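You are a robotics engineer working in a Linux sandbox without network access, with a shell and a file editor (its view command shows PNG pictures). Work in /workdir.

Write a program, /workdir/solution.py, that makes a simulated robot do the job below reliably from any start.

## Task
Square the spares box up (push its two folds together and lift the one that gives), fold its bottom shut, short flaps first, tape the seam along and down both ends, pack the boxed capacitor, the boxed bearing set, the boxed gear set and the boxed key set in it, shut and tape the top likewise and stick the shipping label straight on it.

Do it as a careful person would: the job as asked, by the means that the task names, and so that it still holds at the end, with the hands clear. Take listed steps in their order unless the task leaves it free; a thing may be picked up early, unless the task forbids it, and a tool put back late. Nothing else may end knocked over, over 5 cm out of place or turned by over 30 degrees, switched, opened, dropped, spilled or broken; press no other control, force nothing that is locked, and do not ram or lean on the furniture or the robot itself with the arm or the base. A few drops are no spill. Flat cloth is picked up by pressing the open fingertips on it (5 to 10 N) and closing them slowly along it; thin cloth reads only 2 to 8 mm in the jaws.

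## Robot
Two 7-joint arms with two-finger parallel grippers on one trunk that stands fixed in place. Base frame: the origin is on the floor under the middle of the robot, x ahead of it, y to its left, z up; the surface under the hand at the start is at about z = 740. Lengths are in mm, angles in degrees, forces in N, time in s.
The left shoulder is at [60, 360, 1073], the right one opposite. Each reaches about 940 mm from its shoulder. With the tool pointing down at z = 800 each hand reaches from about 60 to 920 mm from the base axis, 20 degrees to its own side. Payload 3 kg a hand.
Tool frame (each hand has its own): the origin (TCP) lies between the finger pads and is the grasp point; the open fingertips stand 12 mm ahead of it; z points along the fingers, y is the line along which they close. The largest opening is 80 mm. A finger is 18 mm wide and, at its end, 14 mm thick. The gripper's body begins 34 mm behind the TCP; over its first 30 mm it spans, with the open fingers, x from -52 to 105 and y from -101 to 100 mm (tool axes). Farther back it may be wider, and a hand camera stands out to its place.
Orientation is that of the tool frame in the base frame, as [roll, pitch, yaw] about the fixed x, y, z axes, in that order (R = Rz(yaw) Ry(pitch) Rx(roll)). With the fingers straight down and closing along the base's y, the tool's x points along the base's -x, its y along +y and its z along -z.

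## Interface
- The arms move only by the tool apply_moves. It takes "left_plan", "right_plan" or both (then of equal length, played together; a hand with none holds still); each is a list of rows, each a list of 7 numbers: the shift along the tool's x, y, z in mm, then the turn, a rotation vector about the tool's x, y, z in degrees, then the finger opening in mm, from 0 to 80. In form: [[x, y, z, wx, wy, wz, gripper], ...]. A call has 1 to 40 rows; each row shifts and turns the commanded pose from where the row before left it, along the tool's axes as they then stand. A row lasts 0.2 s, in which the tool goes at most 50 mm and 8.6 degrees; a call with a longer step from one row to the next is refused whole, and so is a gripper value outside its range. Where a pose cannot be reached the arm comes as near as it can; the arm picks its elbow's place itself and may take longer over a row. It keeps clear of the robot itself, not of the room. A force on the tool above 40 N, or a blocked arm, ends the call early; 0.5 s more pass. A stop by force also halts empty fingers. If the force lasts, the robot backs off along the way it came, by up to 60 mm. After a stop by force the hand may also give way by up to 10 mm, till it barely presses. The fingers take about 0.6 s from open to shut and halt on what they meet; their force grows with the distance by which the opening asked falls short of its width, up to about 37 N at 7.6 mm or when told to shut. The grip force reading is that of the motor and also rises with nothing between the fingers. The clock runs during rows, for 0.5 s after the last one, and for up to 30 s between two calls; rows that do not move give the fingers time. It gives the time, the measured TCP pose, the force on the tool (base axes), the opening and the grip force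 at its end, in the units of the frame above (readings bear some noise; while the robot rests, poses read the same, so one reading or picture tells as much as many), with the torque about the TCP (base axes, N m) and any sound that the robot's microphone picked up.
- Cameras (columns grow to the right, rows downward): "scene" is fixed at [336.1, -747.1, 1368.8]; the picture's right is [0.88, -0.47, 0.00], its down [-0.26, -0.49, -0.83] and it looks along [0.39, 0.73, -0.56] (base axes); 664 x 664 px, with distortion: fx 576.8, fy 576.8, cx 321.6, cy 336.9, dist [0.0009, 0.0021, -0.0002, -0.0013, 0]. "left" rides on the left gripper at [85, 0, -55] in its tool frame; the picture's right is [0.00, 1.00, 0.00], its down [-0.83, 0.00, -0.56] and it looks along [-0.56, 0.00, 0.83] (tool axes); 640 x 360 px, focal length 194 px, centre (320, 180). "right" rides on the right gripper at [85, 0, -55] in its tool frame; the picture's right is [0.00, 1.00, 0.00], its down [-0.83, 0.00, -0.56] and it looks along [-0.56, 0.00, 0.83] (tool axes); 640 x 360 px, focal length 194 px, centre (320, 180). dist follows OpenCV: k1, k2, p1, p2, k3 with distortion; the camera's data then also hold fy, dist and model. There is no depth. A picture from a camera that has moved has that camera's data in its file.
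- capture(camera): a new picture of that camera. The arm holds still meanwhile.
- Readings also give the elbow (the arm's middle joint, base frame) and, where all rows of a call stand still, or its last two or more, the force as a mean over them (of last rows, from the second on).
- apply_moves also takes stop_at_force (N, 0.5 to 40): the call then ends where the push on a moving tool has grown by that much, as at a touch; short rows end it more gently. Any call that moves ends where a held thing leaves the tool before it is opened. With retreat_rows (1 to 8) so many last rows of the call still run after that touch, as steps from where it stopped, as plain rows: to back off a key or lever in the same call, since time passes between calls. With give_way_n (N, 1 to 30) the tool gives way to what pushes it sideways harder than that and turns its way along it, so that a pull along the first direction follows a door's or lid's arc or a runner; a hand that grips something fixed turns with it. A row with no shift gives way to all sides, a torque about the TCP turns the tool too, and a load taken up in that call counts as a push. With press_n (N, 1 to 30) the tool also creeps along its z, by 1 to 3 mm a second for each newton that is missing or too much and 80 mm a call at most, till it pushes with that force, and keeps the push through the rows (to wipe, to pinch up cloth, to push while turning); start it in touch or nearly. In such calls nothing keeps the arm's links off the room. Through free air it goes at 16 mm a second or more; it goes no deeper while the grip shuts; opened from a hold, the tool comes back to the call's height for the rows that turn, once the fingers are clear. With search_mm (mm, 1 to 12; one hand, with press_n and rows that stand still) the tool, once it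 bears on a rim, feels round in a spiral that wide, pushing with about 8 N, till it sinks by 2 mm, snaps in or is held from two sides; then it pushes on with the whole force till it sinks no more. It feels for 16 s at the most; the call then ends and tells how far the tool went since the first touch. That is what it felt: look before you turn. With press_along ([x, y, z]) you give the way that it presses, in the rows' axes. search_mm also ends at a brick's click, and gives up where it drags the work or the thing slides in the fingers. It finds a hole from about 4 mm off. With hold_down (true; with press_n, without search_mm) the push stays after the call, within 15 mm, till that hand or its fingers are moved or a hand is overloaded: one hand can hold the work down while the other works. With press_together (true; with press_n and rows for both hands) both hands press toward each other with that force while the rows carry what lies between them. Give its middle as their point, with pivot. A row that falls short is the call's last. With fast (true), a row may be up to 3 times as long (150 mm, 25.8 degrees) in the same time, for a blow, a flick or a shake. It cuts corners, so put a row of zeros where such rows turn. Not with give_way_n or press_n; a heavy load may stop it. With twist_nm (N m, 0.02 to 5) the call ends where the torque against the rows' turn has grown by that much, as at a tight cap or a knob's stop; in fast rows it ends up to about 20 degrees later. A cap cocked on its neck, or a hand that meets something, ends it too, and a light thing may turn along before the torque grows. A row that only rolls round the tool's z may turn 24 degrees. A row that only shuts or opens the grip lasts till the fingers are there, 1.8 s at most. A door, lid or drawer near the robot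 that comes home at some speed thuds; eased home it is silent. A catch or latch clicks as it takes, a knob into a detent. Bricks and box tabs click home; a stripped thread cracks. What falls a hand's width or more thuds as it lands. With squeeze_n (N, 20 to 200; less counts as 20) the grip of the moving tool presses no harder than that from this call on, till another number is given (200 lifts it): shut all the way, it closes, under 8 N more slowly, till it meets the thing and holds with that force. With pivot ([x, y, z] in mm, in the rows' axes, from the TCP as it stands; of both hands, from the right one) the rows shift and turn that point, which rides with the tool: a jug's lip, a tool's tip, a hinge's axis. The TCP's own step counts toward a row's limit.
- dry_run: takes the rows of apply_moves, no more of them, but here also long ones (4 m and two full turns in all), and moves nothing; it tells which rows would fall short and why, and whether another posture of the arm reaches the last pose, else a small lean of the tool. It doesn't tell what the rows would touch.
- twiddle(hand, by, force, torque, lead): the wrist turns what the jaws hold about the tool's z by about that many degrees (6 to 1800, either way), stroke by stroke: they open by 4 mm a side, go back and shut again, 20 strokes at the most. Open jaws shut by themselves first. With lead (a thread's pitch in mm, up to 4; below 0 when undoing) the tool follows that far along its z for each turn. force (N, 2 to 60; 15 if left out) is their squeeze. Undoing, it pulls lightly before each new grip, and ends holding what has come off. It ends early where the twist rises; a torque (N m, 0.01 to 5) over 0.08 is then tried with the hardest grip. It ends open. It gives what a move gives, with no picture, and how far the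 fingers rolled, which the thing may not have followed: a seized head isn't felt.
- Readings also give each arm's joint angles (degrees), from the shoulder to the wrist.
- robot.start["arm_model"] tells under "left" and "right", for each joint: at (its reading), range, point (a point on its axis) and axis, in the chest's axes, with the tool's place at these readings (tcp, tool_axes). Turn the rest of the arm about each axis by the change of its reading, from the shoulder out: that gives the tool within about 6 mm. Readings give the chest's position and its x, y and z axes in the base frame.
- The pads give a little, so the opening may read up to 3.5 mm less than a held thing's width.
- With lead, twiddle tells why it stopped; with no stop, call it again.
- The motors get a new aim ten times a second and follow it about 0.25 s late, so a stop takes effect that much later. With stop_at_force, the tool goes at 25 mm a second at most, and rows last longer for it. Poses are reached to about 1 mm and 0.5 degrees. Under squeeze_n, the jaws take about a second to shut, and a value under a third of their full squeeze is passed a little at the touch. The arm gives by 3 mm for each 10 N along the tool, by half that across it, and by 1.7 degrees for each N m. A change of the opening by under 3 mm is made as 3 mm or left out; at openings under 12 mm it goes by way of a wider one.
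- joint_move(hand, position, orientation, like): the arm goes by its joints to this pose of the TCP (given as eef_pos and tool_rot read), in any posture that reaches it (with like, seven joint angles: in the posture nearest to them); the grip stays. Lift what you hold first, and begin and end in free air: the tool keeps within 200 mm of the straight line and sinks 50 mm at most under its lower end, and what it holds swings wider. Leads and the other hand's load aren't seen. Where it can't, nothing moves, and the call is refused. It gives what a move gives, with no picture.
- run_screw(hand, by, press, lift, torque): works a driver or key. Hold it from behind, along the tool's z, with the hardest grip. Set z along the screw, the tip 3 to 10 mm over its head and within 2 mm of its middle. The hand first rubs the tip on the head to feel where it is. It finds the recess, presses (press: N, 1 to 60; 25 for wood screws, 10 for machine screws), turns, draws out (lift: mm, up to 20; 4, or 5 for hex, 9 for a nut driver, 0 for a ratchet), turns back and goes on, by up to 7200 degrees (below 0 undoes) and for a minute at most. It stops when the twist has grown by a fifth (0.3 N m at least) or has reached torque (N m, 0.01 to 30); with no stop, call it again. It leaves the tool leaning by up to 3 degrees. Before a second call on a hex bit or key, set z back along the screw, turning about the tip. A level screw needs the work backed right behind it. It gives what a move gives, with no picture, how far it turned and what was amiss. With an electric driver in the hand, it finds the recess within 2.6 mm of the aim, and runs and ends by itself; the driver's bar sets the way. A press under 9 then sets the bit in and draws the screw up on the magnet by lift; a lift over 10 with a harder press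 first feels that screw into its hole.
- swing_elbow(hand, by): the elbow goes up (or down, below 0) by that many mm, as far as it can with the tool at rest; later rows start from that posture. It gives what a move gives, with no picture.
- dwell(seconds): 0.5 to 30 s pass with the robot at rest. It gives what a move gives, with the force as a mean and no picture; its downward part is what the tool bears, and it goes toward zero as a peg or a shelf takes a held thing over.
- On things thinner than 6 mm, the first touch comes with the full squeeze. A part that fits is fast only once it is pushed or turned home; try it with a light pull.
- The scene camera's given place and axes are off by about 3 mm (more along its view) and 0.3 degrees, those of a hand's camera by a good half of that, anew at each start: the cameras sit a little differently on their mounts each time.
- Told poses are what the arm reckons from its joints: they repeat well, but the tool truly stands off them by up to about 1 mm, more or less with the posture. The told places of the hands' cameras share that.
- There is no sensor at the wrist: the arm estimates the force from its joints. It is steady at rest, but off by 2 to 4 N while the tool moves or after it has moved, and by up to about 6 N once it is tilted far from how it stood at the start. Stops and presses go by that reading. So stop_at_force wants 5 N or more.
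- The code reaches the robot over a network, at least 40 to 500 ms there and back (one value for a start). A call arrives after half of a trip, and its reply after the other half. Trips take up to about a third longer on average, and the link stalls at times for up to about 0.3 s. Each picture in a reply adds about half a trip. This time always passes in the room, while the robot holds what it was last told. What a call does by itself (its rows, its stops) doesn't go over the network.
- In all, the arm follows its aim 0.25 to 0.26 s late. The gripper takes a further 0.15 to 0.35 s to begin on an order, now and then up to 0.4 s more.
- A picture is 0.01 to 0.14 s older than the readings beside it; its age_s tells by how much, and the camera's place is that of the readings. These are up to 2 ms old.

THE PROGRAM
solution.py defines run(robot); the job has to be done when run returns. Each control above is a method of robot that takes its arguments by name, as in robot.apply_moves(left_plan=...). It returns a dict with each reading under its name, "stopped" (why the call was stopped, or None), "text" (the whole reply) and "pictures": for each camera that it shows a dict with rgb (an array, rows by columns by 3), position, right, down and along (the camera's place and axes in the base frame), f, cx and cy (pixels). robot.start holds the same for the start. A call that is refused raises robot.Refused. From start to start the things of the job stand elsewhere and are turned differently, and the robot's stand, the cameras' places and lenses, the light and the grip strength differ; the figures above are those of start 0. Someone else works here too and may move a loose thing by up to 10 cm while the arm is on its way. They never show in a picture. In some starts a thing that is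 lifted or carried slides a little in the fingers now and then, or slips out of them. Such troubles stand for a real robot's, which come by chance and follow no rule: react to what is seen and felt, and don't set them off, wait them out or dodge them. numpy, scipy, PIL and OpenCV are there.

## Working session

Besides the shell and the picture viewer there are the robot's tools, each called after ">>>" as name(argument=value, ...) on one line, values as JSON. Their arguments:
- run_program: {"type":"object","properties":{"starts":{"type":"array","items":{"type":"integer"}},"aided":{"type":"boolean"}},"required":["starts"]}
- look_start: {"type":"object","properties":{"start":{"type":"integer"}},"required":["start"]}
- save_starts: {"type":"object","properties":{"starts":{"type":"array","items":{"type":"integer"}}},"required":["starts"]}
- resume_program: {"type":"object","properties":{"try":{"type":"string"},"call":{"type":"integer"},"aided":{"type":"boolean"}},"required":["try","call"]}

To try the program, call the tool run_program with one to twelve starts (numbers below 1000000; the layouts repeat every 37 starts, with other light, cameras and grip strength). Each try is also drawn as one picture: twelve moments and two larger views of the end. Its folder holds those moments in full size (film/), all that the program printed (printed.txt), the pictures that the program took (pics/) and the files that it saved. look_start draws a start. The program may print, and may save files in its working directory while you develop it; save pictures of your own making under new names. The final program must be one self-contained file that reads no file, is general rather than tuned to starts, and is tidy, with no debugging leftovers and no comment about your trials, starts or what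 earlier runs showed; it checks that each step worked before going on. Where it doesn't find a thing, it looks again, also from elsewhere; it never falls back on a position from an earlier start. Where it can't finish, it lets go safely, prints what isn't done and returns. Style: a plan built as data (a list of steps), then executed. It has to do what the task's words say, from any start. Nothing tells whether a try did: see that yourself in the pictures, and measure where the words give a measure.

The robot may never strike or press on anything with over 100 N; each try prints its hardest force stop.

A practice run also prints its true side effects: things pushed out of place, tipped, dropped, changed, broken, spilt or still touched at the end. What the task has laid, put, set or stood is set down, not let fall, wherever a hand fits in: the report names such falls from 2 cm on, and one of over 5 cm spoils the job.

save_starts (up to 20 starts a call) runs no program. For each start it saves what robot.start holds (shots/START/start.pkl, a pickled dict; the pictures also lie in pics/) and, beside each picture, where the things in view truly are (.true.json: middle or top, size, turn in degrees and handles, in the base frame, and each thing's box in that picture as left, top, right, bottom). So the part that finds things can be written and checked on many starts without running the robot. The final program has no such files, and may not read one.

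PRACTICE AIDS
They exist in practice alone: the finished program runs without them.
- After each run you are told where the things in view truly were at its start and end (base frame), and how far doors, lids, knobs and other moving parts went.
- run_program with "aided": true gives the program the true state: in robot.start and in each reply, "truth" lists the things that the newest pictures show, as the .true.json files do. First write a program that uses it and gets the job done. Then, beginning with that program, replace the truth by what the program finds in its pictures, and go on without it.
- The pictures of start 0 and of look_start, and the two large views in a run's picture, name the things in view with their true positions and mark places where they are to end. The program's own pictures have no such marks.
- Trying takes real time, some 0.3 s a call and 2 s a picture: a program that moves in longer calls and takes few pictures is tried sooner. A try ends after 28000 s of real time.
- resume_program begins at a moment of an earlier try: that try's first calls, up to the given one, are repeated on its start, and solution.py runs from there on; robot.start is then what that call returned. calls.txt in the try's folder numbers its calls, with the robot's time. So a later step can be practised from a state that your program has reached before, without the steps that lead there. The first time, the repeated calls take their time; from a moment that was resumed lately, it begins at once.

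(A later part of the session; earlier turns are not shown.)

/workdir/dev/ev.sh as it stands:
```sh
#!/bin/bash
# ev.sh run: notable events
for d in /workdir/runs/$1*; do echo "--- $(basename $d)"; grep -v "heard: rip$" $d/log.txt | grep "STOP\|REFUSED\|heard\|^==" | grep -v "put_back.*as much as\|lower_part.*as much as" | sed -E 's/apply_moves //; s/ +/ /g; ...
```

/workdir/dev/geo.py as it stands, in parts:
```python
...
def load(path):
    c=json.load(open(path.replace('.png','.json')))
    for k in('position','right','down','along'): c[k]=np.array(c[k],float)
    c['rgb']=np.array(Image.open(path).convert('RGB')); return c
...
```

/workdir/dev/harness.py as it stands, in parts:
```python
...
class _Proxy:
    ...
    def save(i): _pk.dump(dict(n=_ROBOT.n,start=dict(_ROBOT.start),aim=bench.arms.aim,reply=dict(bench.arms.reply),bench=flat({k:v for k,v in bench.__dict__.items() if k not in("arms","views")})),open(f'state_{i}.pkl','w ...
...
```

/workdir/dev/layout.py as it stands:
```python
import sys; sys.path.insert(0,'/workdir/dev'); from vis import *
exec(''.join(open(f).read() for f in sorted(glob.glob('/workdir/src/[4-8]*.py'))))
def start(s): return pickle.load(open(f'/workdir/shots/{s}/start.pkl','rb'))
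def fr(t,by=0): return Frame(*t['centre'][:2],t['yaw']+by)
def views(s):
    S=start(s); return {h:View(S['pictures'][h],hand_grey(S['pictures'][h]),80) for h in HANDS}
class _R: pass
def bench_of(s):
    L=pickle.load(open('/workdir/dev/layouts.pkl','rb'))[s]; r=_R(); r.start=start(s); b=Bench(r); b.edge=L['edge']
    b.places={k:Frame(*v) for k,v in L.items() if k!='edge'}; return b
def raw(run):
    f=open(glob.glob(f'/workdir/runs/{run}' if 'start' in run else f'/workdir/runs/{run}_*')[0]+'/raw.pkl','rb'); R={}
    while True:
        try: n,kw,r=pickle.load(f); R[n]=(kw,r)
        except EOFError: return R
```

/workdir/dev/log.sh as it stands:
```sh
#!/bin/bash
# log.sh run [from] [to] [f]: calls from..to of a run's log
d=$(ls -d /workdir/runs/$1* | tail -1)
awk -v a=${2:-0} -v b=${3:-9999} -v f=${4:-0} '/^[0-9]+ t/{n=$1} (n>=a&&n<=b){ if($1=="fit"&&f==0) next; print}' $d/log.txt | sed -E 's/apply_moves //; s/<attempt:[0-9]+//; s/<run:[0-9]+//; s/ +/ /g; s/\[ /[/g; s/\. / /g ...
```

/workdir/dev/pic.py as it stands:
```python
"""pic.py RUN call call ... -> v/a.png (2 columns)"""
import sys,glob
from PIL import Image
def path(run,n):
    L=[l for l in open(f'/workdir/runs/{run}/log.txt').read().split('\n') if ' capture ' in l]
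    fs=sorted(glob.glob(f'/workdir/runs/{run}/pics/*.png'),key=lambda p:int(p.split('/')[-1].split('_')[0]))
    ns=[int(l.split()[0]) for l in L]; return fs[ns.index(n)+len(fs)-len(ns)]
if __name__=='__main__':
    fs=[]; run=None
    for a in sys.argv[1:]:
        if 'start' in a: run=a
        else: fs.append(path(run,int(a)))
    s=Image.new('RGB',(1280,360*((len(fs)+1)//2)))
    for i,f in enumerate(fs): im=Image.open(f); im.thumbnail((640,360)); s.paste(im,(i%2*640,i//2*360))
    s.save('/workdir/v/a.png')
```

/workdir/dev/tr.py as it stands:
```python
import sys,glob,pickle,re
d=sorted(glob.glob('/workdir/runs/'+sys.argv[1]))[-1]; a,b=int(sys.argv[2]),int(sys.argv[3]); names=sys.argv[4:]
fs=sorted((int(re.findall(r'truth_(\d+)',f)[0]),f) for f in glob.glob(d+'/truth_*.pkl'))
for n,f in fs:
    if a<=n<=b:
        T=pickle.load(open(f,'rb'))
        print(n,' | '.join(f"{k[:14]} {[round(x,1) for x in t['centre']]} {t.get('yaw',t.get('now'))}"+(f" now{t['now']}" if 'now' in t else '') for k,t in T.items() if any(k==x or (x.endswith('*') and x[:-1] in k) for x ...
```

View /workdir/v/a.png

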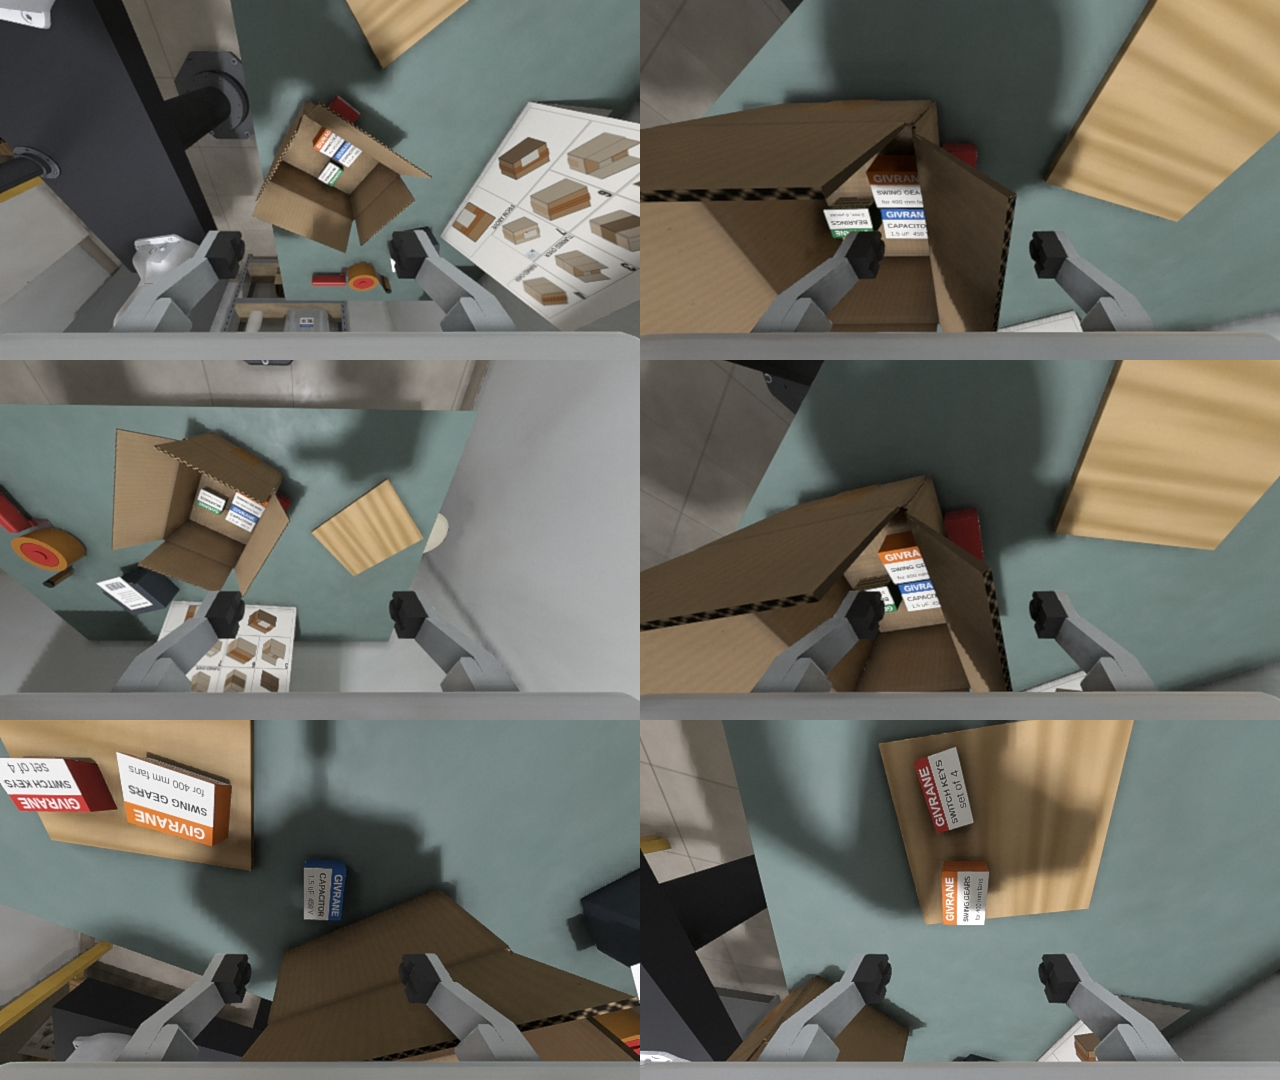

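```bash
cd /workdir && dev/log.sh 057_start4 285 345 | cut -c1-190; python3 dev/tr.py 057_start4 285 345 'spares box' 'key*' | cut -c1-200
```

```text
285 t677.8 capture look:616<peer:735<see_part:884 left
286 t681.9 cross:694<travel:716<peer:734 | l [564.4 144.2 887.3] F[0.8 -2 0.6] w79.8 | r [469.9 -439.1 1101.2] F[0.1 -0.1 -0.8] w80.1
287 t681.9 capture look:616<peer:735<see_part:884 left
288 t685.5 cross:694<travel:716<peer:734 | l [561.6 354.8 1080.7] F[0.6 -1.8 0.6] w79.8 | r [469.9 -439.1 1101.2] F[-0.2 0.2 -1.5] w80.1
289 t685.5 capture look:616<peer:735<see_part:884 left
290 t689.1 cross:694<travel:716<peer:734 | l [562.4 145 888.7] F[0.3 -0.9 1.2] w79.8 | r [469.5 -439.1 1101.3] F[0.5 0.2 0.3] w80.1
291 t689.1 capture look:616<peer:735<see_part:884 left
292 t692.6 cross:694<travel:716<peer:734 | l [469.3 230.4 1119.8] F[0.8 -1.2 -0.4] w79.8 | r [470.1 -439.2 1101.3] F[0.1 -1.5 0.1] w80.1
293 t692.6 capture look:616<peer:735<see_part:884 left
294 t696.5 cross:694<travel:716<peer:734 | l [557.7 145.7 887.6] F[1.5 -0.4 -0.2] w79.8 | r [470.3 -439.4 1101.2] F[0 0.4 -0.7] w80.1
295 t696.5 capture look:616<peer:735<see_part:884 left
296 t700.2 cross:694<travel:716<peer:734 | l [522.2 -20.3 1120.6] F[1.3 -2.1 1.1] w79.8 | r [470 -439.5 1101.3] F[0.2 0.5 -0.5] w80.1
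297 t700.2 capture look:616<peer:735<see_part:884 left
298 t705.0 cross:694<travel:716<peer:734 | l [530.4 157.8 1109.7] F[0.3 0.4 0.4] w79.8 | r [531.3 -93.4 1108.3] F[0.8 1.3 0 ] w80.1
299 t705.0 capture look:616<peer:735<views_of:826 left
300 t705.0 capture look:616<peer:735<views_of:826 right
301 t709.5 cross:694<travel:716<park:729 | l [530.4 157.9 1109.7] F[1 -0.2 1 ] w79.8 | r [471 -438.4 1101.4] F[-0.5 0.2 0.1] w80.1
302 t713.4 cross:694<travel:716<peer:734 | l [591.3 355.2 930.8] F[0.1 0 0.6] w79.8 | r [470.5 -438.7 1101.6] F[-0.7 1.6 0.3] w80.1
303 t713.4 capture look:616<peer:735<see_part:884 left
304 t717.5 cross:694<travel:716<peer:734 | l [564 144.4 888.4] F[1.1 -1 1 ] w79.8 | r [470.5 -438.5 1101.8] F[0.3 0.4 1.2] w80.1
305 t717.5 capture look:616<peer:735<see_part:884 left
306 t721.1 cross:694<travel:716<peer:734 | l [562.4 355.4 1079.4] F[-0.4 -1.1 0.4] w79.8 | r [470.8 -438.3 1101.6] F[0 1.1 -0.4] w80.1
307 t721.1 capture look:616<peer:735<see_part:884 left
308 t724.7 cross:694<travel:716<peer:734 | l [562.6 143.2 888.2] F[0.9 -2.5 1.7] w79.8 | r [470.7 -438.5 1101.7] F[0.8 0.1 -0.2] w80.1
309 t724.7 capture look:616<peer:735<see_part:884 left
310 t728.1 cross:694<travel:716<peer:734 | l [470.3 229.5 1119.9] F[1.4 -1.6 -0.2] w79.8 | r [470.8 -438.4 1101.8] F[0.7 0.2 -0.4] w80.1
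311 t728.1 capture look:616<peer:735<see_part:884 left
312 t731.9 cross:694<travel:716<peer:734 | l [556.9 147.4 888.4] F[-0.6 -0.7 2.1] w79.8 | r [470.6 -438.5 1101.7] F[-0.4 0.5 0.2] w80.1
313 t731.9 capture look:616<peer:735<see_part:884 left
314 t734.5 take_part:1461<pack:1489<outcome:1639 | l [564.8 152.5 815.9] F[6.1 13.4 27.7] w64.8 | r [470.3 -438.2 1102.1] F[0.1 0.6 0.8] w80.1
 >> the left forearm leant on something, up to 8 N
315 t735.7 take:799<take_part:1462<pack:1489 | l [567.5 153.4 817.1] F[1.4 3.1 6.4] w60.9 | r [470.7 -438.8 1101.9] F[0.1 -0.1 -0.7] w80.1 STOP stopped in row 3 (left hand): the force on the
 >> the left forearm leant on something, up to 19 N
 >> stopped in row 3 (left hand): the force on the tool passed its limit at 48 N (the readings are from after the stop); the commanded pose is now the measured one
316 t737.1 grip:667<get_clear:1624<outcome:1644 | l [567.5 153.5 817.1] F[1.8 2.8 6.9] w60.9 | r [470.8 -438.5 1101.7] F[-0.6 -0.2 -1.4] w80.1
317 t738.9 get_clear:1628<outcome:1644 | l [568.2 152.3 845.2] F[1 0 0.] w61.9 | r [470.8 -438.5 1101.7] F[-0.8 -0.2 -1.1] w80.1
318 t740.7 rise:678<get_clear:1629<outcome:1644 | l [568.3 149 1057.6] F[1.5 -1.2 -1.2] w61.9 | r [471.2 -438.4 1101.5] F[0.7 0.2 -1 ] w80.1
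319 t744.3 cross:694<travel:716<peer:734 | l [530.7 152 1107.6] F[0.4 -1.6 1.6] w80.1 | r [532 -93.9 1109.5] F[0.5 1.3 -0.3] w80.1
320 t744.3 capture look:616<peer:735<views_of:826 left
321 t744.3 capture look:616<peer:735<views_of:826 right
285 spares box [521.0, -36.0, 792.0] 148.0 | boxed key set [581.0, 134.0, 753.0] -35.0
287 spares box [521.0, -36.0, 792.0] 148.0 | boxed key set [581.0, 134.0, 753.0] -35.0
289 spares box [521.0, -36.0, 792.0] 148.0 | boxed key set [581.0, 134.0, 753.0] -35.0
291 spares box [521.0, -36.0, 792.0] 148.0 | boxed key set [581.0, 134.0, 753.0] -35.0
293 spares box [521.0, -36.0, 792.0] 148.0 | boxed key set [581.0, 134.0, 753.0] -35.0
295 spares box [521.0, -36.0, 792.0] 148.0 | boxed key set [581.0, 134.0, 753.0] -35.0
297 spares box [521.0, -36.0, 792.0] 148.0
299 spares box [521.0, -36.0, 792.0] 148.0 | boxed key set [581.0, 134.0, 753.0] -35.0
300 spares box [521.0, -36.0, 792.0] 148.0 | boxed key set [581.0, 134.0, 753.0] -35.0
303 spares box [521.0, -36.0, 792.0] 148.0 | boxed key set [581.0, 134.0, 753.0] -35.0
305 spares box [521.0, -36.0, 792.0] 148.0 | boxed key set [581.0, 134.0, 753.0] -35.0
307 spares box [521.0, -36.0, 792.0] 148.0 | boxed key set [581.0, 134.0, 753.0] -35.0
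309 spares box [521.0, -36.0, 792.0] 148.0 | boxed key set [581.0, 134.0, 753.0] -35.0
311 spares box [521.0, -36.0, 792.0] 148.0 | boxed key set [581.0, 134.0, 753.0] -35.0
313 spares box [521.0, -36.0, 792.0] 148.0 | boxed key set [581.0, 134.0, 753.0] -35.0
320 spares box [479.0, -30.0, 792.0] 131.0 | boxed key set [581.0, 134.0, 753.0] -35.0
321 spares box [479.0, -30.0, 792.0] 131.0 | boxed key set [581.0, 134.0, 753.0] -35.0
```

```bash
cd /workdir && ls runs/059_start13/pics | head -30; grep -n capture runs/057_start5/log.txt | tail -12; grep -n capture runs/056_start4/log.txt | tail -12; python3 - <<'E'
from PIL import Image
import glob
fs=sorted(glob.glob('/workdir/runs/059_start13/pics/*.png'))
print(len(fs),fs[-12:])
E
```

```text
113_right.json
113_right.png
115_right.json
115_right.png
120_right.json
120_right.png
122_right.json
122_right.png
124_right.json
124_right.png
127_right.json
127_right.png
133_right.json
133_right.png
138_right.json
138_right.png
140_right.json
140_right.png
142_right.json
142_right.png
145_right.json
145_right.png
151_right.json
151_right.png
156_right.json
156_right.png
158_right.json
158_right.png
160_right.json
160_right.png
207:131 t298.5 capture look:616<peer:735<see:850 right
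210:133 t301.7 capture look:616<peer:735<views_from:822 left
211:134 t301.7 capture look:616<peer:735<views_from:822 right
214:136 t304.6 capture look:616<peer:735<views_from:822 left
215:137 t304.6 capture look:616<peer:735<views_from:822 right
218:139 t308.6 capture look:616<peer:735<views_from:822 left
219:140 t308.6 capture look:616<peer:735<views_from:822 right
222:142 t311.8 capture look:616<peer:735<views_from:822 left
223:143 t311.8 capture look:616<peer:735<views_from:822 right
226:145 t316.1 capture look:616<peer:735<views_of:826 left
227:146 t316.1 capture look:616<peer:735<views_of:826 right
238:149 t324.2 capture look:616<peer:735<is_taped:1421 left
288:190 t432.6 capture look:554<views_from:736<search:748 right
291:192 t435.8 capture look:554<views_from:736<search:748 left
292:193 t435.8 capture look:554<views_from:736<search:748 right
297:197 t443.2 capture look:554<see:765<take_gun:1171 right
300:199 t446.9 capture look:554<views_from:736<search:748 left
301:200 t446.9 capture look:554<views_from:736<search:748 right
304:202 t449.9 capture look:554<views_from:736<search:748 left
305:203 t449.9 capture look:554<views_from:736<search:748 right
308:205 t453.4 capture look:554<views_from:736<search:748 left
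309:206 t453.4 capture look:554<views_from:736<search:748 right
312:208 t456.7 capture look:554<views_from:736<search:748 left
313:209 t456.7 capture look:554<views_from:736<search:748 right
32 ['/workdir/runs/059_start13/pics/180_right.png', '/workdir/runs/059_start13/pics/187_right.png', '/workdir/runs/059_start13/pics/191_right.png', '/workdir/runs/059_start13/pics/194_right.png', '/workdir/runs/059_start13/pics/196_right.png', '/workdir/runs/059_start13/pics/198_right.png', '/workdir/runs/059_start13/pics/205_right.png', '/workdir/runs/059_start13/pics/211_right.png', '/workdir/runs/059_start13/pics/215_right.png', '/workdir/runs/059_start13/pics/218_right.png', '/workdir/runs/059_start13/pics/220_right.png', '/workdir/runs/059_start13/pics/222_right.png']
```

```bash
cd /workdir && dev/ev.sh 057_start5; dev/ev.sh 056_start4; python3 dev/tr.py 057_start5 0 999 'tape*' | tail -5; python3 - <<'E'
import pickle,glob
f=sorted(glob.glob('/workdir/runs/057_start5/truth_*.pkl'),key=lambda p:int(p.split('_')[-1][:-4]))
for p in f[-3:]:
    T=pickle.load(open(p,'rb'))
    for k,t in T.items():
        if 'tape' in k or 'feeder' in k or 'leaf' in k: print(p[-12:],t)
E
```

```text
--- 057_start5
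== 8 tape the bottom
97 t239.7 far_end:1365<tape_seam:1407<outcome:1639 STOP in row 5 (right hand): the held thing left the tool
 >> heard: thud
--- 056_start4
== 8 tape the bottom
 >> heard: snap
150 t369.5 far_end:1248<tape_seam:1290<succeeds:1515 STOP in row 37 (right hand): the held thing left the tool
 >> heard: thud
142 
143 
145 
146 
149 
```

```bash
cd /workdir && grep -n "capture" runs/057_start5/log.txt | sed -n 1,60p | awk -F'[: ]' '{printf "%s:%s ",$2,$NF}'; echo; grep -n "capture" runs/056_start4/log.txt | awk -F'[: ]' '{printf "%s:%s ",$2,$NF}'; python3 - <<'E'
import pickle,glob
f=sorted(glob.glob('/workdir/runs/057_start5/truth_*.pkl'),key=lambda p:int(p.split('_')[-1][:-4]))
seen=set()
for p in f:
    T=pickle.load(open(p,'rb'))
    for k,t in T.items():
        if ('gun' in k or 'feeder' in k or 'leaf' in k) and (k,tuple(t['centre'])) not in seen: seen.add((k,tuple(t['centre']))); print(p[-12:],{a:b for a,b in t.items() if a not in('box',)})
E
python3 dev/pic.py 057_start5 134 137 143 146 056_start4 193 197
```

```text
2:left 3:right 5:left 6:right 13:left 14:right 25:left 26:right 36:left 37:right 46:left 47:right 57:left 58:right 67:left 68:right 77:left 78:right 86:left 87:right 89:right 105:left 106:right 109:left 111:right 113:left 114:right 116:left 117:right 119:left 120:right 122:left 123:right 125:left 126:right 129:left 131:right 133:left 134:right 136:left 137:right 139:left 140:right 142:left 143:right 145:left 146:right 149:left 
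2:left 3:right 5:left 6:right 17:left 18:right 28:left 29:right 38:left 39:right 46:left 47:right 56:left 57:right 66:left 67:right 75:left 76:right 78:right 137:left 138:right 142:right 157:left 158:right 160:left 161:right 165:right 167:left 168:right 170:left 171:right 173:left 174:right 176:left 177:right 181:right 183:left 184:right 186:left 187:right 189:left 190:right 192:left 193:right 197:right 199:left 200:right 202:left 203:right 205:left 206:right 208:left 209:right /truth_2.pkl {'name': 'red tape gun', 'centre': [545.0, -409.0, 769.0], 'size': [307.0, 125.0, 58.0], 'yaw': -24.0, 'tilt': 0, 'foot_top_z': [740.0, 798.0], 'handles': [[452.0, -387.0, 769.0]]}
ruth_111.pkl {'name': 'red tape gun', 'centre': [717.0, -285.0, 806.0], 'size': [307.0, 125.0, 58.0], 'yaw': -117.0, 'tilt': 90, 'foot_top_z': [733.0, 879.0], 'handles': [[758.0, -203.0, 830.0]]}
```

View /workdir/v/a.png

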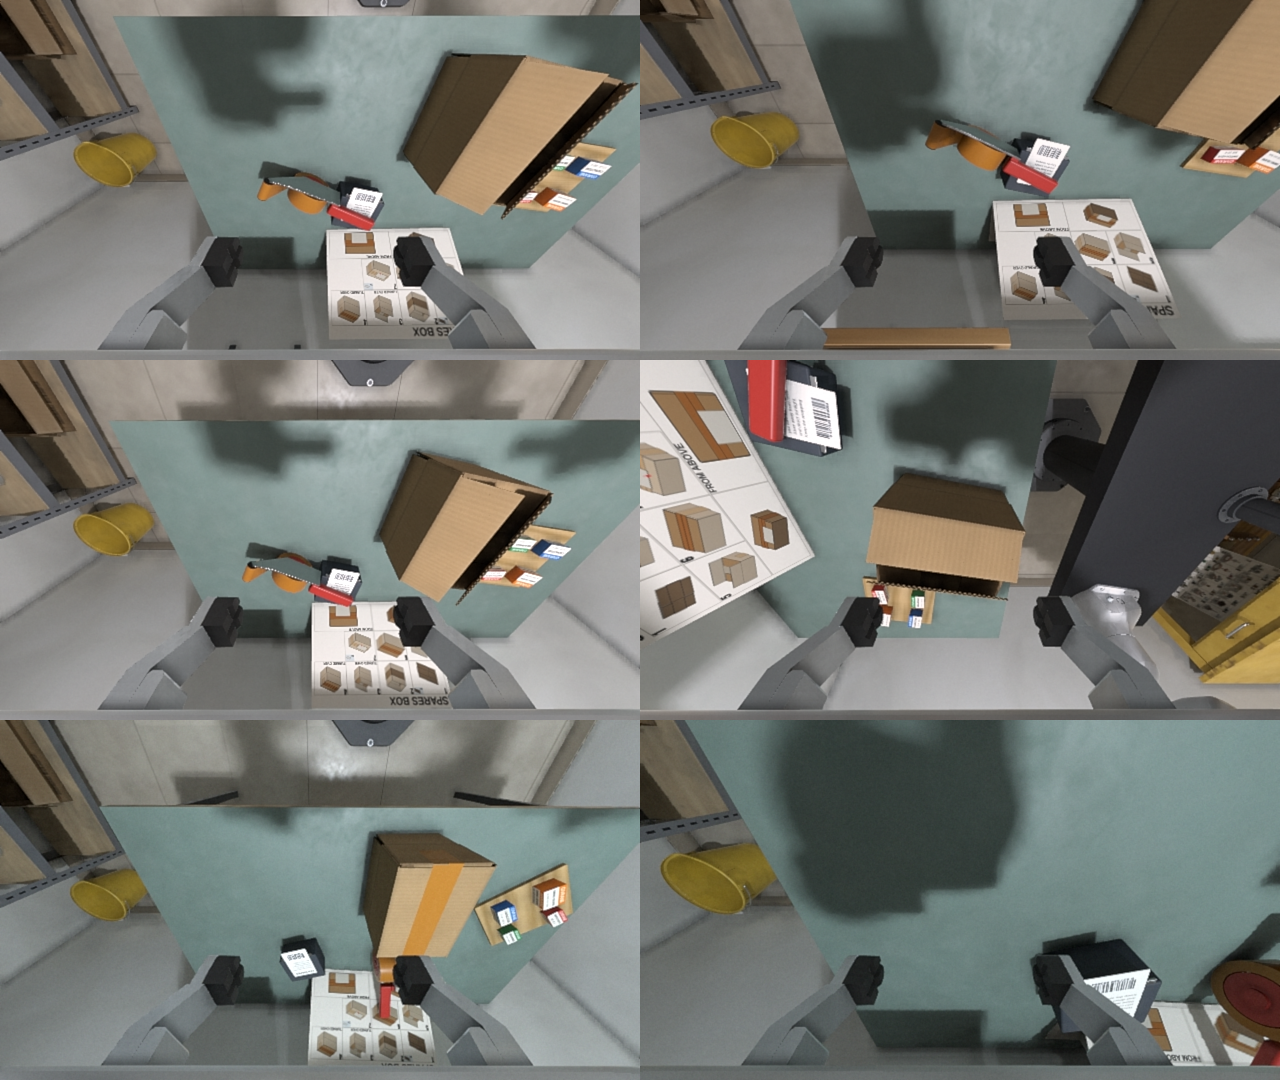

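```bash
cd /workdir && dev/log.sh 057_start5 86 106 | cut -c1-180; python3 dev/tr.py 057_start5 86 106 'spares box' 'gun*'; python3 - <<'E'
from PIL import Image
s=Image.new('RGB',(1280,720))
for i,n in enumerate((120,138,218,222)):
    s.paste(Image.open(f'/workdir/runs/059_start13/pics/{n}_right.png'),(i%2*640,i//2*360))
s.save('/workdir/v/a.png')
E
```

```text
86 t214.8 capture look:616<peer:735<views_of:826 left
87 t214.8 capture look:616<peer:735<views_of:826 right
== 8 tape the bottom
88 t220.6 cross:694<travel:716<peer:734 | l [494.8 156 1109.9] F[0.2 -0.5 0.4] w79.8 | r [524.7 -424.7 898.1] F[-2.3 -1 1.2] w80.0
89 t220.6 capture look:616<peer:735<see:850 right
90 t222.7 take_gun:1290<tape_seam:1404<outcome:1639 | l [494.8 156 1109.7] F[0.7 -0.8 0.1] w79.8 | r [505.6 -413 822.8] F[-0.4 -1 1.4] w56.0
91 t225.6 take:799<take_gun:1291<tape_seam:1404 | l [494.9 155.9 1109.7] F[0.3 -0.8 0.3] w79.8 | r [505.7 -413.3 767.8] F[-2.6 -2.7 0.9] w56.0
92 t227.6 grip:667<take:801<take_gun:1291 | l [495 155.9 1109.7] F[0.3 -0.9 0.3] w79.8 | r [505.6 -413.3 767.9] F[-1.9 -3.2 1.7] w22.0
93 t230.3 take_gun:1292<tape_seam:1404<outcome:1639 | l [495.3 155.7 1109.6] F[0.9 -0.8 0.1] w79.8 | r [505.4 -413 917.7] F[-2 -1 -3.6] w22.0
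94 t233.5 cross:694<travel:716<shut_flaps:1360 | l [458.1 35.6 1040.4] F[1.5 -1.1 0.3] w59.7 | r [505.1 -413 917.7] F[-1.3 -0.2 -2.7] w22.0
95 t235.6 shut_flaps:1361<tape_seam:1407<outcome:1639 | l [458.5 35.2 946.7] F[1.4 0.2 9.1] w59.7 | r [505.2 -412.9 918.1] F[-1.3 0.3 -2.3] w22.0
96 t237.6 shut_flaps:1362<tape_seam:1407<outcome:1639 | l [458.3 34.8 931.9] F[1.8 1.1 14.6] w58.6 | r [505.2 -412.9 918.1] F[-1.1 0.3 -2.5] w22.0
97 t239.7 far_end:1365<tape_seam:1407<outcome:1639 | l [458.3 34.4 935.2] F[0.9 0.2 8 ] w59.4 | r [509.9 -375.2 959.5] F[-1.2 -0.8 -0.1] w0.0 STOP stopped in row 5 (right hand): th
 >> heard: thud
 >> stopped in row 5 (right hand): the held thing left the tool; the commanded pose is now the measured one
98 t241.1 withdraw:1397<tape_seam:1409<outcome:1639 | l [458.3 34.3 935.2] F[1.6 0.1 7.5] w59.4 | r [509.3 -375.1 1026.6] F[-1.5 -0.5 -0.4] w0.0
99 t244.6 withdraw:1398<tape_seam:1409<outcome:1639 | l [559.4 224.4 1053.7] F[-1.2 -1.1 0 ] w70.2 | r [509.5 -375.1 1026.5] F[-1 -0.9 -0.3] w0.0
100 t247.5 withdraw:1399<tape_seam:1409<outcome:1639 | l [559.3 224.7 1053.7] F[-1.1 -0.4 0.5] w70.2 | r [517.4 -282.7 1060.8] F[-2.5 2.2 -1.4] w0.0
101 t248.9 grip:667<get_clear:1624<outcome:1644 | l [559.6 224.8 1053.6] F[-1.1 -0.4 0.3] w70.2 | r [517.6 -283.2 1059.6] F[-3.5 2.2 -2.2] w0.0
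102 t250.1 get_clear:1628<outcome:1644 | l [562.6 241.2 1079.5] F[-0.5 -0.6 -0.2] w70.2 | r [517.5 -283.3 1059.6] F[-3.7 2.3 -2.5] w0.0
103 t253.0 joint_move swing:683<travel:715<peer:734 | l [562.8 240.8 1079.1] F[-1.1 0.4 0.4] w70.2 | r [493.9 -171.9 1110.7] F[-1.4 -1.5 0.4] w0.0
104 t255.1 cross:694<travel:716<peer:734 | l [492.8 147.5 1114.7] F[0.9 -0.8 0.3] w80.0 | r [494 -101.5 1110.2] F[-0.9 -2.1 0 ] w80.0
105 t255.1 capture look:616<peer:735<views_of:826 left
106 t255.1 capture look:616<peer:735<views_of:826 right
86 spares box [503.0, -53.0, 866.0] -11.0
87 spares box [503.0, -53.0, 866.0] -11.0
89 spares box [503.0, -53.0, 866.0] -11.0 | red tape gun [545.0, -409.0, 769.0] -24.0
105 spares box [503.0, -54.0, 866.0] -11.0
106 spares box [503.0, -54.0, 866.0] -11.0
```

View /workdir/v/a.png

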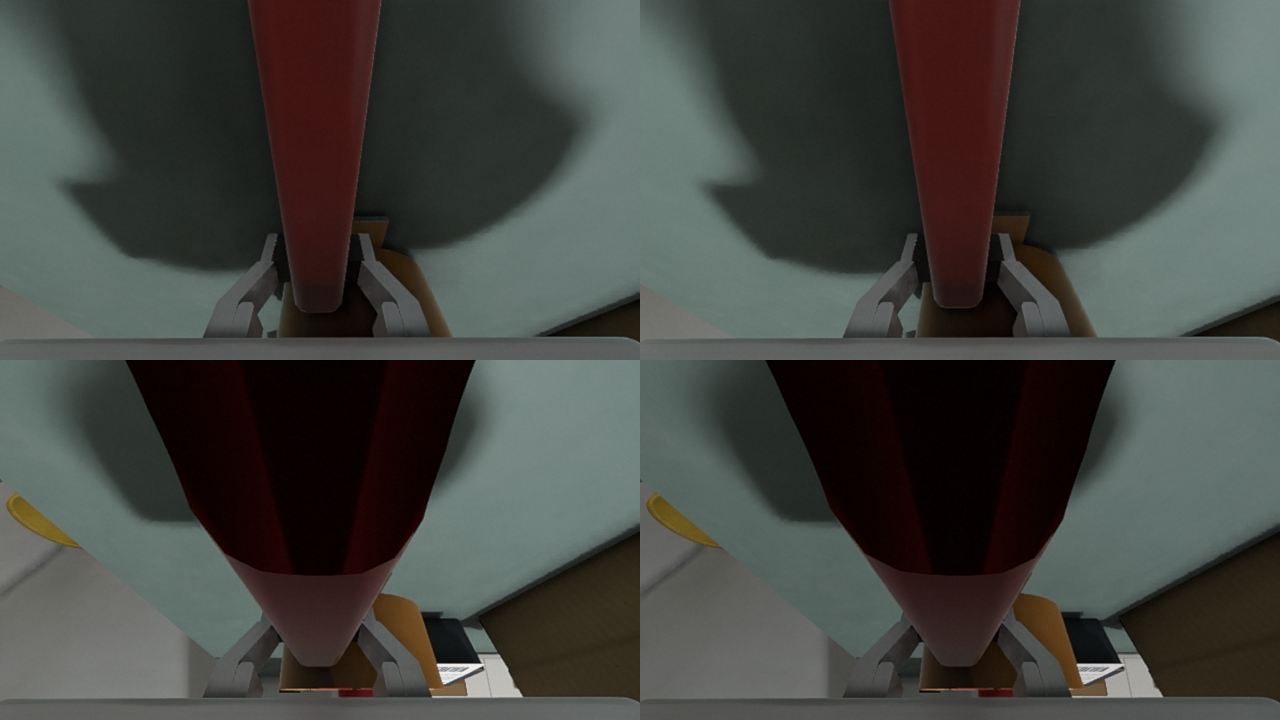

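```bash
cd /workdir && for s in 31 14; do echo "#### $s"; awk '/^== 23/{p=1} p' runs/057_start$s/log.txt | grep -v "^ *fit" | sed -E 's/apply_moves //; s/<attempt:[0-9]+//; s/ +/ /g; s/\[ /[/g; s/\| l .*\| r/| r/' | cut -c1-210 | head -32; done; cat dev/mock.py; cat dev/trace.py
```

```text
#### 31
== 23 peel the label off
403 t1006.9 cross:694<travel:716<park:729 | r [472.2 -440.5 1102.7] F[2.7 1.2 0. ] w79.9
404 t1010.5 cross:694<travel:716<peer:734 | r [859.1 -398.1 940.7] F[3.2 2.5 1.8] w79.9
405 t1010.5 capture look:616<peer:735<see:850 right
406 t1013.4 take_label:1519<outcome:1639 | r [874. -395. 863.9] F[2.3 1.7 0.8] w29.5
407 t1017.1 take_label:1520<outcome:1639 | r [901.9 -394.8 813.5] F[1. 0.9 1.6] w29.5
408 t1020.3 take_label:1522<outcome:1639 | r [902. -394.8 833.3] F[3.1 1.1 4.5] w0.4
409 t1023.3 take_label:1523<outcome:1639 | r [902.5 -394.7 884.5] F[2. 1.9 1.5] w0.4
410 t1026.1 take_label:1524<outcome:1639 | r [873.7 -395.2 994.2] F[2.4 1.3 0.7] w0.4
411 t1026.1 capture look:616<is_label_taken:1529<outcome:1639 right
== 24 stick the label on
412 t1029.7 cross:694<travel:716<peer:734 | r [873.5 -395. 994. ] F[1.2 1.5 0.9] w0.4
413 t1029.7 capture look:616<peer:735<views_of:826 left
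414 t1033.1 cross:694<travel:716<park:729 | r [873.6 -395. 994.1] F[0.8 1.3 -0.1] w0.4
REFUSED joint_move it found no way there; nothing moved
415 t1036.3 travel:720<lay_label:1547<stick_label:1566 | r [490.1 -446.1 1102.6] F[2.9 1.5 0.7] w0.4
REFUSED joint_move it found no way there; nothing moved
REFUSED joint_move it found no way there; nothing moved
416 t1038.3 travel:720<peer:734<views_of:826 | r [490.3 -446.2 1102.7] F[2.7 0.8 1.5] w0.4
417 t1039.5 travel:720<peer:734<views_of:826 | r [490.3 -446.2 1102.7] F[2.8 0.9 1.5] w0.4
418 t1040.9 joint_move swing:683<travel:722<peer:734 | r [490.5 -446. 1102.7] F[2.6 2.2 0.4] w0.4
419 t1043.8 cross:694<travel:723<peer:734 | r [490.3 -446.6 1102.8] F[2.8 2. 1. ] w0.4
REFUSED joint_move it found no way there; nothing moved
420 t1043.8 capture look:616<peer:735<views_of:826 left
421 t1043.8 capture look:616<peer:735<views_of:826 right
422 t1046.9 cross:694<travel:716<peer:734 | r [490.4 -446.4 1102.8] F[2.4 1.8 0.9] w0.4
423 t1046.9 capture look:616<peer:735<views_of:826 left
424 t1050.6 cross:694<travel:716<park:729 | r [490.3 -446.3 1102.8] F[1.7 1.1 1.2] w0.4
REFUSED joint_move it found no way there; nothing moved
425 t1052.2 travel:720<lay_label:1547<stick_label:1566 | r [490.3 -446.3 1102.8] F[1.7 1.2 1.1] w0.4
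REFUSED joint_move it found no way there; nothing moved
REFUSED joint_move it found no way there; nothing moved
#### 14
== 23 peel the label off
432 t1050.5 cross:694<travel:716<park:729 | r [470.2 -440.3 1100.8] F[0.9 1.2 0.4] w80.0
433 t1054.5 joint_move swing:683<travel:715<peer:734 | r [799.7 -463.8 995.5] F[1.2 0. 1.5] w80.0
434 t1056.2 cross:694<travel:716<peer:734 | r [799.7 -394.1 945.4] F[0.9 1.2 1.2] w80.0
435 t1056.2 capture look:616<peer:735<see:850 right
436 t1058.9 take_label:1519<outcome:1639 | r [816.2 -389.9 864.9] F[2. -0.9 1.7] w30.0
437 t1062.4 take_label:1520<outcome:1639 | r [843.9 -390.1 814.7] F[1.1 0.1 1.6] w30.0
438 t1065.5 take_label:1522<outcome:1639 | r [843.1 -390.5 831.8] F[2.5 0.2 1.9] w0.6
439 t1068.5 take_label:1523<outcome:1639 | r [843.4 -389.6 884.9] F[2.7 0.2 -0.3] w0.6
440 t1071.2 take_label:1524<outcome:1639 | r [813.4 -390.7 994.3] F[2.8 0.6 0.4] w0.6
441 t1071.2 capture look:616<is_label_taken:1529<outcome:1639 right
== 24 stick the label on
442 t1074.3 cross:694<travel:716<peer:734 | r [813.4 -390.4 994.1] F[2.5 0.6 1.9] w0.6
443 t1074.3 capture look:616<peer:735<views_of:826 left
444 t1077.6 cross:694<travel:716<park:729 | r [814. -389.9 993.6] F[1.3 0.6 0.8] w0.6
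REFUSED joint_move it found no way there; nothing moved
445 t1081.2 travel:720<lay_label:1547<stick_label:1566 | r [488.6 -445.8 1099.3] F[3.5 1.1 2.5] w0.6
REFUSED joint_move it found no way there; nothing moved
REFUSED joint_move it found no way there; nothing moved
446 t1083.3 travel:720<peer:734<views_of:826 | r [489.2 -446.1 1099.4] F[3.1 0.5 2.1] w0.6
447 t1084.4 travel:720<peer:734<views_of:826 | r [489.1 -446.1 1099.4] F[3. 0.4 2.1] w0.6
448 t1086.0 joint_move swing:683<travel:722<peer:734 | r [489.1 -446.1 1099.4] F[2.9 1. 2.4] w0.6
449 t1088.8 cross:694<travel:723<peer:734 | r [488.8 -446.3 1099.6] F[3.8 0.4 0.4] w0.6
REFUSED joint_move it found no way there; nothing moved
450 t1088.8 capture look:616<peer:735<views_of:826 left
451 t1088.8 capture look:616<peer:735<views_of:826 right
452 t1091.6 cross:694<travel:716<peer:734 | r [488.8 -446.4 1099.6] F[3.9 0.4 0.7] w0.6
453 t1091.6 capture look:616<peer:735<views_of:826 left
454 t1095.2 cross:694<travel:716<park:729 | r [488.9 -445.9 1099.6] F[1.3 0.4 2.1] w0.6
REFUSED joint_move it found no way there; nothing moved
455 t1096.6 travel:720<lay_label:1547<stick_label:1566 | r [488.8 -446.5 1099.6] F[1.8 0.7 1.9] w0.6
REFUSED joint_move it found no way there; nothing moved
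"""Kinematic dry run of the whole plan on saved layouts: mock.py [starts]"""
import sys; sys.path.insert(0,'/workdir/dev'); from layout import *
exec(''.join(open(f).read() for f in sorted(glob.glob('/workdir/src/*.py'))))
exec('def bench_of'+open('/workdir/dev/layout.py').read().split('def bench_of')[1])
class _R: pass
from collections import defaultdict
def chain(m,q):
    T=Rotation.from_rotvec(m.axes*(q-m.zero)[:,None],degrees=True).as_matrix(); R,s,P=np.eye(3),np.zeros(3),[]
    for p,o in zip(m.points,T): P.append(R@p+s); s,R=s+R@(p-o@p),R@o
    return P
def ik(m,pos,ax,q):
    for c in range(12):
        tcp,A,J,_=m.forward(q); e=np.r_[(pos-tcp)/300,Rotation.from_matrix(ax@A.T).as_rotvec()]
        I=J.T@np.linalg.inv(J@J.T+1e-4*np.eye(6)); r=-0.1*((2*q-m.low-m.high)/(m.high-m.low))**7*(c<1)
        d=I@e+r-I@J@r; z=np.abs(d).max(); q=np.clip(q+np.degrees(d)*min(1,0.3/(z+1e-9)),m.low,m.high)
        if z<2e-3 and c>=1: break
    tcp,A,J,_=m.forward(q); return q,np.linalg.norm(pos-tcp)+5*angle_between(ax,A)
HS=np.array([(0,y,-z,20) for y in(-82,-45,0,45,82) for z in(54,88)]+[(90,0,-62,17),(55,0,-62,12),(-40,0,-60,15),(0,0,-130,44),(0,0,-170,46),(0,0,-215,48),(0,0,-255,48)],float)
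GS=np.array([(-(a-GUN_GRIP[0]),b-GUN_GRIP[1],0,r) for a,b,r in[(-140,-18,14),(-110,-18,14),(-80,-18,14),(36,9,54),(100,-35,25),(142,-52,13)]],float)
def boxdist(S,fr,size,z0,z1):
    L=fr.local(S[:,:3]); d=np.abs(L-(0,0,(z0+z1)/2))-(size[0]/2,size[1]/2,(z1-z0)/2)
    return (np.linalg.norm(np.maximum(d,0),axis=1)+np.minimum(d.max(1),0)-S[:,3]).min()
def gundist(S,g):
    L=g.local(S[:,:3]); d=np.column_stack([np.linalg.norm(L[:,:2]-(36,9),axis=1)-54,L[:,2]-58])
    return min((np.linalg.norm(np.maximum(d,0),axis=1)+np.minimum(d.max(1),0)-S[:,3]).min(),boxdist(S,g.moved(-85,-18),(135,22),0,44),boxdist(S,g.moved(100,-35),(110,60),0,58))
class Fake:
    class Refused(Exception): pass
    def __init__(s,S):
        s.start=S; s.m={h:ArmModel(S,h) for h in HANDS}; s.q={h:np.array(S[h+'_joint angles'],float) for h in HANDS}
        s.p={h:[np.array(S[h+'_eef_pos'],float),Rotation.from_euler('xyz',S[h+'_tool_rot'],degrees=True).as_matrix(),80] for h in HANDS}; s.rec={}; s.sph={}; s.rows=0; s.swings=[]
    def reply(s):
        r={'stopped':None,'text':''}
        for h in HANDS: r.update({h+'_eef_pos':s.p[h][0],h+'_tool_rot':Rotation.from_matrix(s.p[h][1]).as_euler('xyz',degrees=True),h+'_joint angles':s.q[h],h+'_width':s.p[h][2],h+'_ft_force':np.zeros(3)})
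        return r
    def who(s):
        f=sys._getframe(2); W=[]
        while f:
            n=f.f_code.co_name
            if n in('one','<module>'): break
            if n not in('move','go','both','<lambda>','<dictcomp>','<listcomp>','apply_moves','joint_move','cross','roll','travel_both','hover','_lay','follow'): W.append(n)
            f=f.f_back
        return '<'.join(W[:2])
    def note(s,k,v,w):
        k=(s.step,k)
        if k not in s.rec or v<s.rec[k][0]: s.rec[k]=(v,w)
    def spheres(s,h):
        p,A,w=s.p[h]; P=chain(s.m[h],s.q[h]); loc=np.vstack([HS,[(0,k*(w/2+7),z,8) for k in(-1,1) for z in(4,-15)]])
        hand=np.column_stack([p+loc[:,:3]@A.T,loc[:,3]]); arm=np.array([[*(P[3]+(P[4]-P[3])*t),55] for t in(0,.2,.4,.6,.8,1)])
        gun=np.column_stack([p+GS[:,:3]@A.T,GS[:,3]]) if h=='right' and s.b.loads.get(h,Load(0)).width==22 else np.zeros((0,4))
        return hand,arm,gun,P
    def check(s,hs,w):
        b=s.b; D=lambda a,c:(np.linalg.norm(a[:,None,:3]-c[None,:,:3],axis=2)-a[:,None,3]-c[None,:,3]).min()
        for h in HANDS:
            if h in hs or h not in s.sph: s.sph[h]=s.spheres(h)
        s.note('arms',D(np.vstack(s.sph['left'][:3]),np.vstack(s.sph['right'][:3])),w)
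        for h in hs:
            hand,arm,gun,P=s.sph[h]; S=np.vstack([hand,arm,gun]); q=s.q[h]; m=s.m[h]; W=h[0]+':'+w
            mg=np.minimum(q-m.low,m.high-q); s.note('joint',mg.min(),W+f' q{mg.argmin()+1}')
            s.note('table',(np.vstack([hand[:-4],arm])@(0,0,1,-1)).min()-740,W); s.note('elbow',P[3][2]-1073,W); s.note('stretch',720-np.linalg.norm(P[4]-P[0]),W); s.note('body',min(np.linalg.norm(S[:,:2],axis=1)-S[:,3]),W)
            if len(gun): s.note('handle',D(gun,arm),W)
            if not any(n in w for n in('take_label',)): s.note('feeder',boxdist(S,b.places['label'].moved(15),(145,120),0,75),W)
            if not any(n in w for n in('take_part','take<')): s.note('board',boxdist(S,b.places['picking board'],(200,220),0,46 if s.i<16 else 12),W)
            if not len(gun) and not any(n in w for n in('take_gun','put_gun_back','put_back')): s.note('gun',gundist(S,b.places['tape gun']),W+(' hand' if gundist(hand,b.places['tape gun'])<gundist(arm,b.places['tape gun']) else ' arm'))
            o=b.edge-335; hgt=S[:,2]-740; ok=hgt-S[:,3]<265
            if ok.any(): s.note('leaflet',((902+o+0.36*hgt-S[:,0])*0.94-S[:,3])[ok].min(),W)
            s.note('shelf',boxdist(S,Frame(1045+o,-795+30+(b.places['label'].y+345+b.places['tape gun'].y+488)/2,0),(400,800),350,510),W)
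    def apply_moves(s,left_plan=None,right_plan=None,**k):
        pl={h:p for h,p in zip(HANDS,(left_plan,right_plan)) if p}; w=s.who(); n=len(next(iter(pl.values()))); acc=0; s.rows+=n
        for i in range(n):
            for h,p in pl.items():
                r=np.array(p[i]); P=s.p[h]; P[0]=P[0]+P[1]@r[:3]; P[1]=P[1]@Rotation.from_rotvec(r[3:6],degrees=True).as_matrix(); P[2]=r[6]; acc+=np.linalg.norm(r[:3])+5*np.linalg.norm(r[3:6])
            if acc>25 or (i==n-1 and acc):
                acc=0
                for h in pl: s.q[h],e=ik(s.m[h],*s.p[h][:2],s.q[h]); s.note('miss',-e,h[0]+':'+w)
                s.check(pl,w)
        return s.reply()
    def joint_move(s,hand,position,orientation,like):
        s.swings.append(s.step); s.p[hand][:2]=np.array(position),Rotation.from_euler('xyz',orientation,degrees=True).as_matrix(); s.q[hand],e=ik(s.m[hand],*s.p[hand][:2],np.array(like)); w=s.who(); s.note('miss',-e,hand[0]+':'+w); s.check([hand],w); return s.reply()
    def dwell(s,seconds): return s.reply()
class _V:
    eye=np.zeros(3); warmth=0
    def __getattr__(s,n): return lambda *a,**k:None
    def read(s,im,p): r=np.zeros(np.shape(p)[:-1]); r[:,:2]=1; return r
Arms.look=lambda s,h:_V()
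fit=lambda ev,shape,guess,*a,**k:(guess,1.0); refine=lambda ev,sh,fr,*a,**k:(fr,(),1.0); slot_side=lambda *a:1; blobs=lambda *a:[]
match=lambda ev,st,form,guess,*a:(guess,st,form,0.9+1e-4*(form.corner+form.short+form.left+form.right)+0.03*(st!=B.stance))
check_pinch=lambda *a:None; Bench.holds=lambda s,h:h in s.loads; Bench.search=lambda s,t:s.views_from(470,-50,410)
FLAT,TRAY,GUN,FEEDER=[replace(t,looks=lambda v:None) for t in(FLAT,TRAY,GUN,FEEDER)]
def _lay(s,places,normal,push,give): s.lead=s.lead-normal*(s.lead@normal+7); s.roll(*places,step=6)
Strip.lay=_lay
def one(s,last=99):
    global B
    T=truth(s); R=Fake(start(s)); b=B=R.b=bench_of(s); b.arms=Arms(R)
    t=T.get('spares box'); 
    if not t: return None
    b.places['flat box']=Frame(*t['centre'][:2],t['yaw']).moved(76.75)
    Bench.find_part=lambda s,v,part,least:(Carton(part.size,12),Frame(*T['boxed '+part.name]['centre'][:2],T['boxed '+part.name]['yaw']))
    spots={}
    for i,st in enumerate(PLAN[:last]):
        R.step=R.i=i
        st.action(b,*st.arguments); st.check(b,*st.arguments); spots[i]=b.box
        if i==11: b.form=replace(b.form,left=-35,right=-35)
        if i==16: b.form=Form()
    return R,spots
LIM=dict(table=5,elbow=-40,miss=-3,joint=5,stretch=8,body=90,arms=5,handle=25,feeder=12,board=1,gun=8,leaflet=20,shelf=20)
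if __name__=='__main__':
    from multiprocessing import Pool
    def job(s):
        import time; t=time.time(); r=one(s)
        if len(sys.argv)>1: print(s,r[0].swings,r[0].rows,round(time.time()-t))
        return s,r and (r[0].rec,{i:astuple(p) for i,p in r[1].items() if p},r[0].rows)
    ss=[int(a) for a in sys.argv[1:]] or range(37)
    with Pool(2) as p: res=dict(p.map(job,ss,1))
    pickle.dump(res,open('/tmp/mock.pkl','wb')); G=defaultdict(list)
    for s,r in res.items():
        for (i,k),(v,w) in (r[0].items() if r else []):
            if v<LIM[k]: G[(k,12 if 12<=i<=15 else i,w)].append((round(v),s))
    for k in sorted(G):
        L=sorted(set(G[k])); print(*k,f'n{len(L)}',' '.join(f'{v}@{s}' for v,s in L[:6]))
import sys; sys.path.insert(0,'/workdir/dev'); import mock; from mock import *
s,h,steps_=int(sys.argv[1]),{'l':'left','r':'right'}[sys.argv[2]],[int(a) for a in sys.argv[3:]]
def wrapm(name):
    f=getattr(Fake,name)
    def apply_moves(self,*a,**k):
        q=self.q[h].copy(); r=f(self,*a,**k)
        if self.step in steps_ and np.abs(q-self.q[h]).max()>.1: print(self.step,name[0],self.who()[:30],np.round(self.p[h][0]).astype(int),np.round(self.q[h]).astype(int),round(np.linalg.norm(self.m[h].forward(self.q[h])[0]-self.p[h][0])))
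        return r
    setattr(Fake,name,apply_moves)
wrapm('apply_moves'); wrapm('joint_move'); one(s,max(steps_)+1)
```

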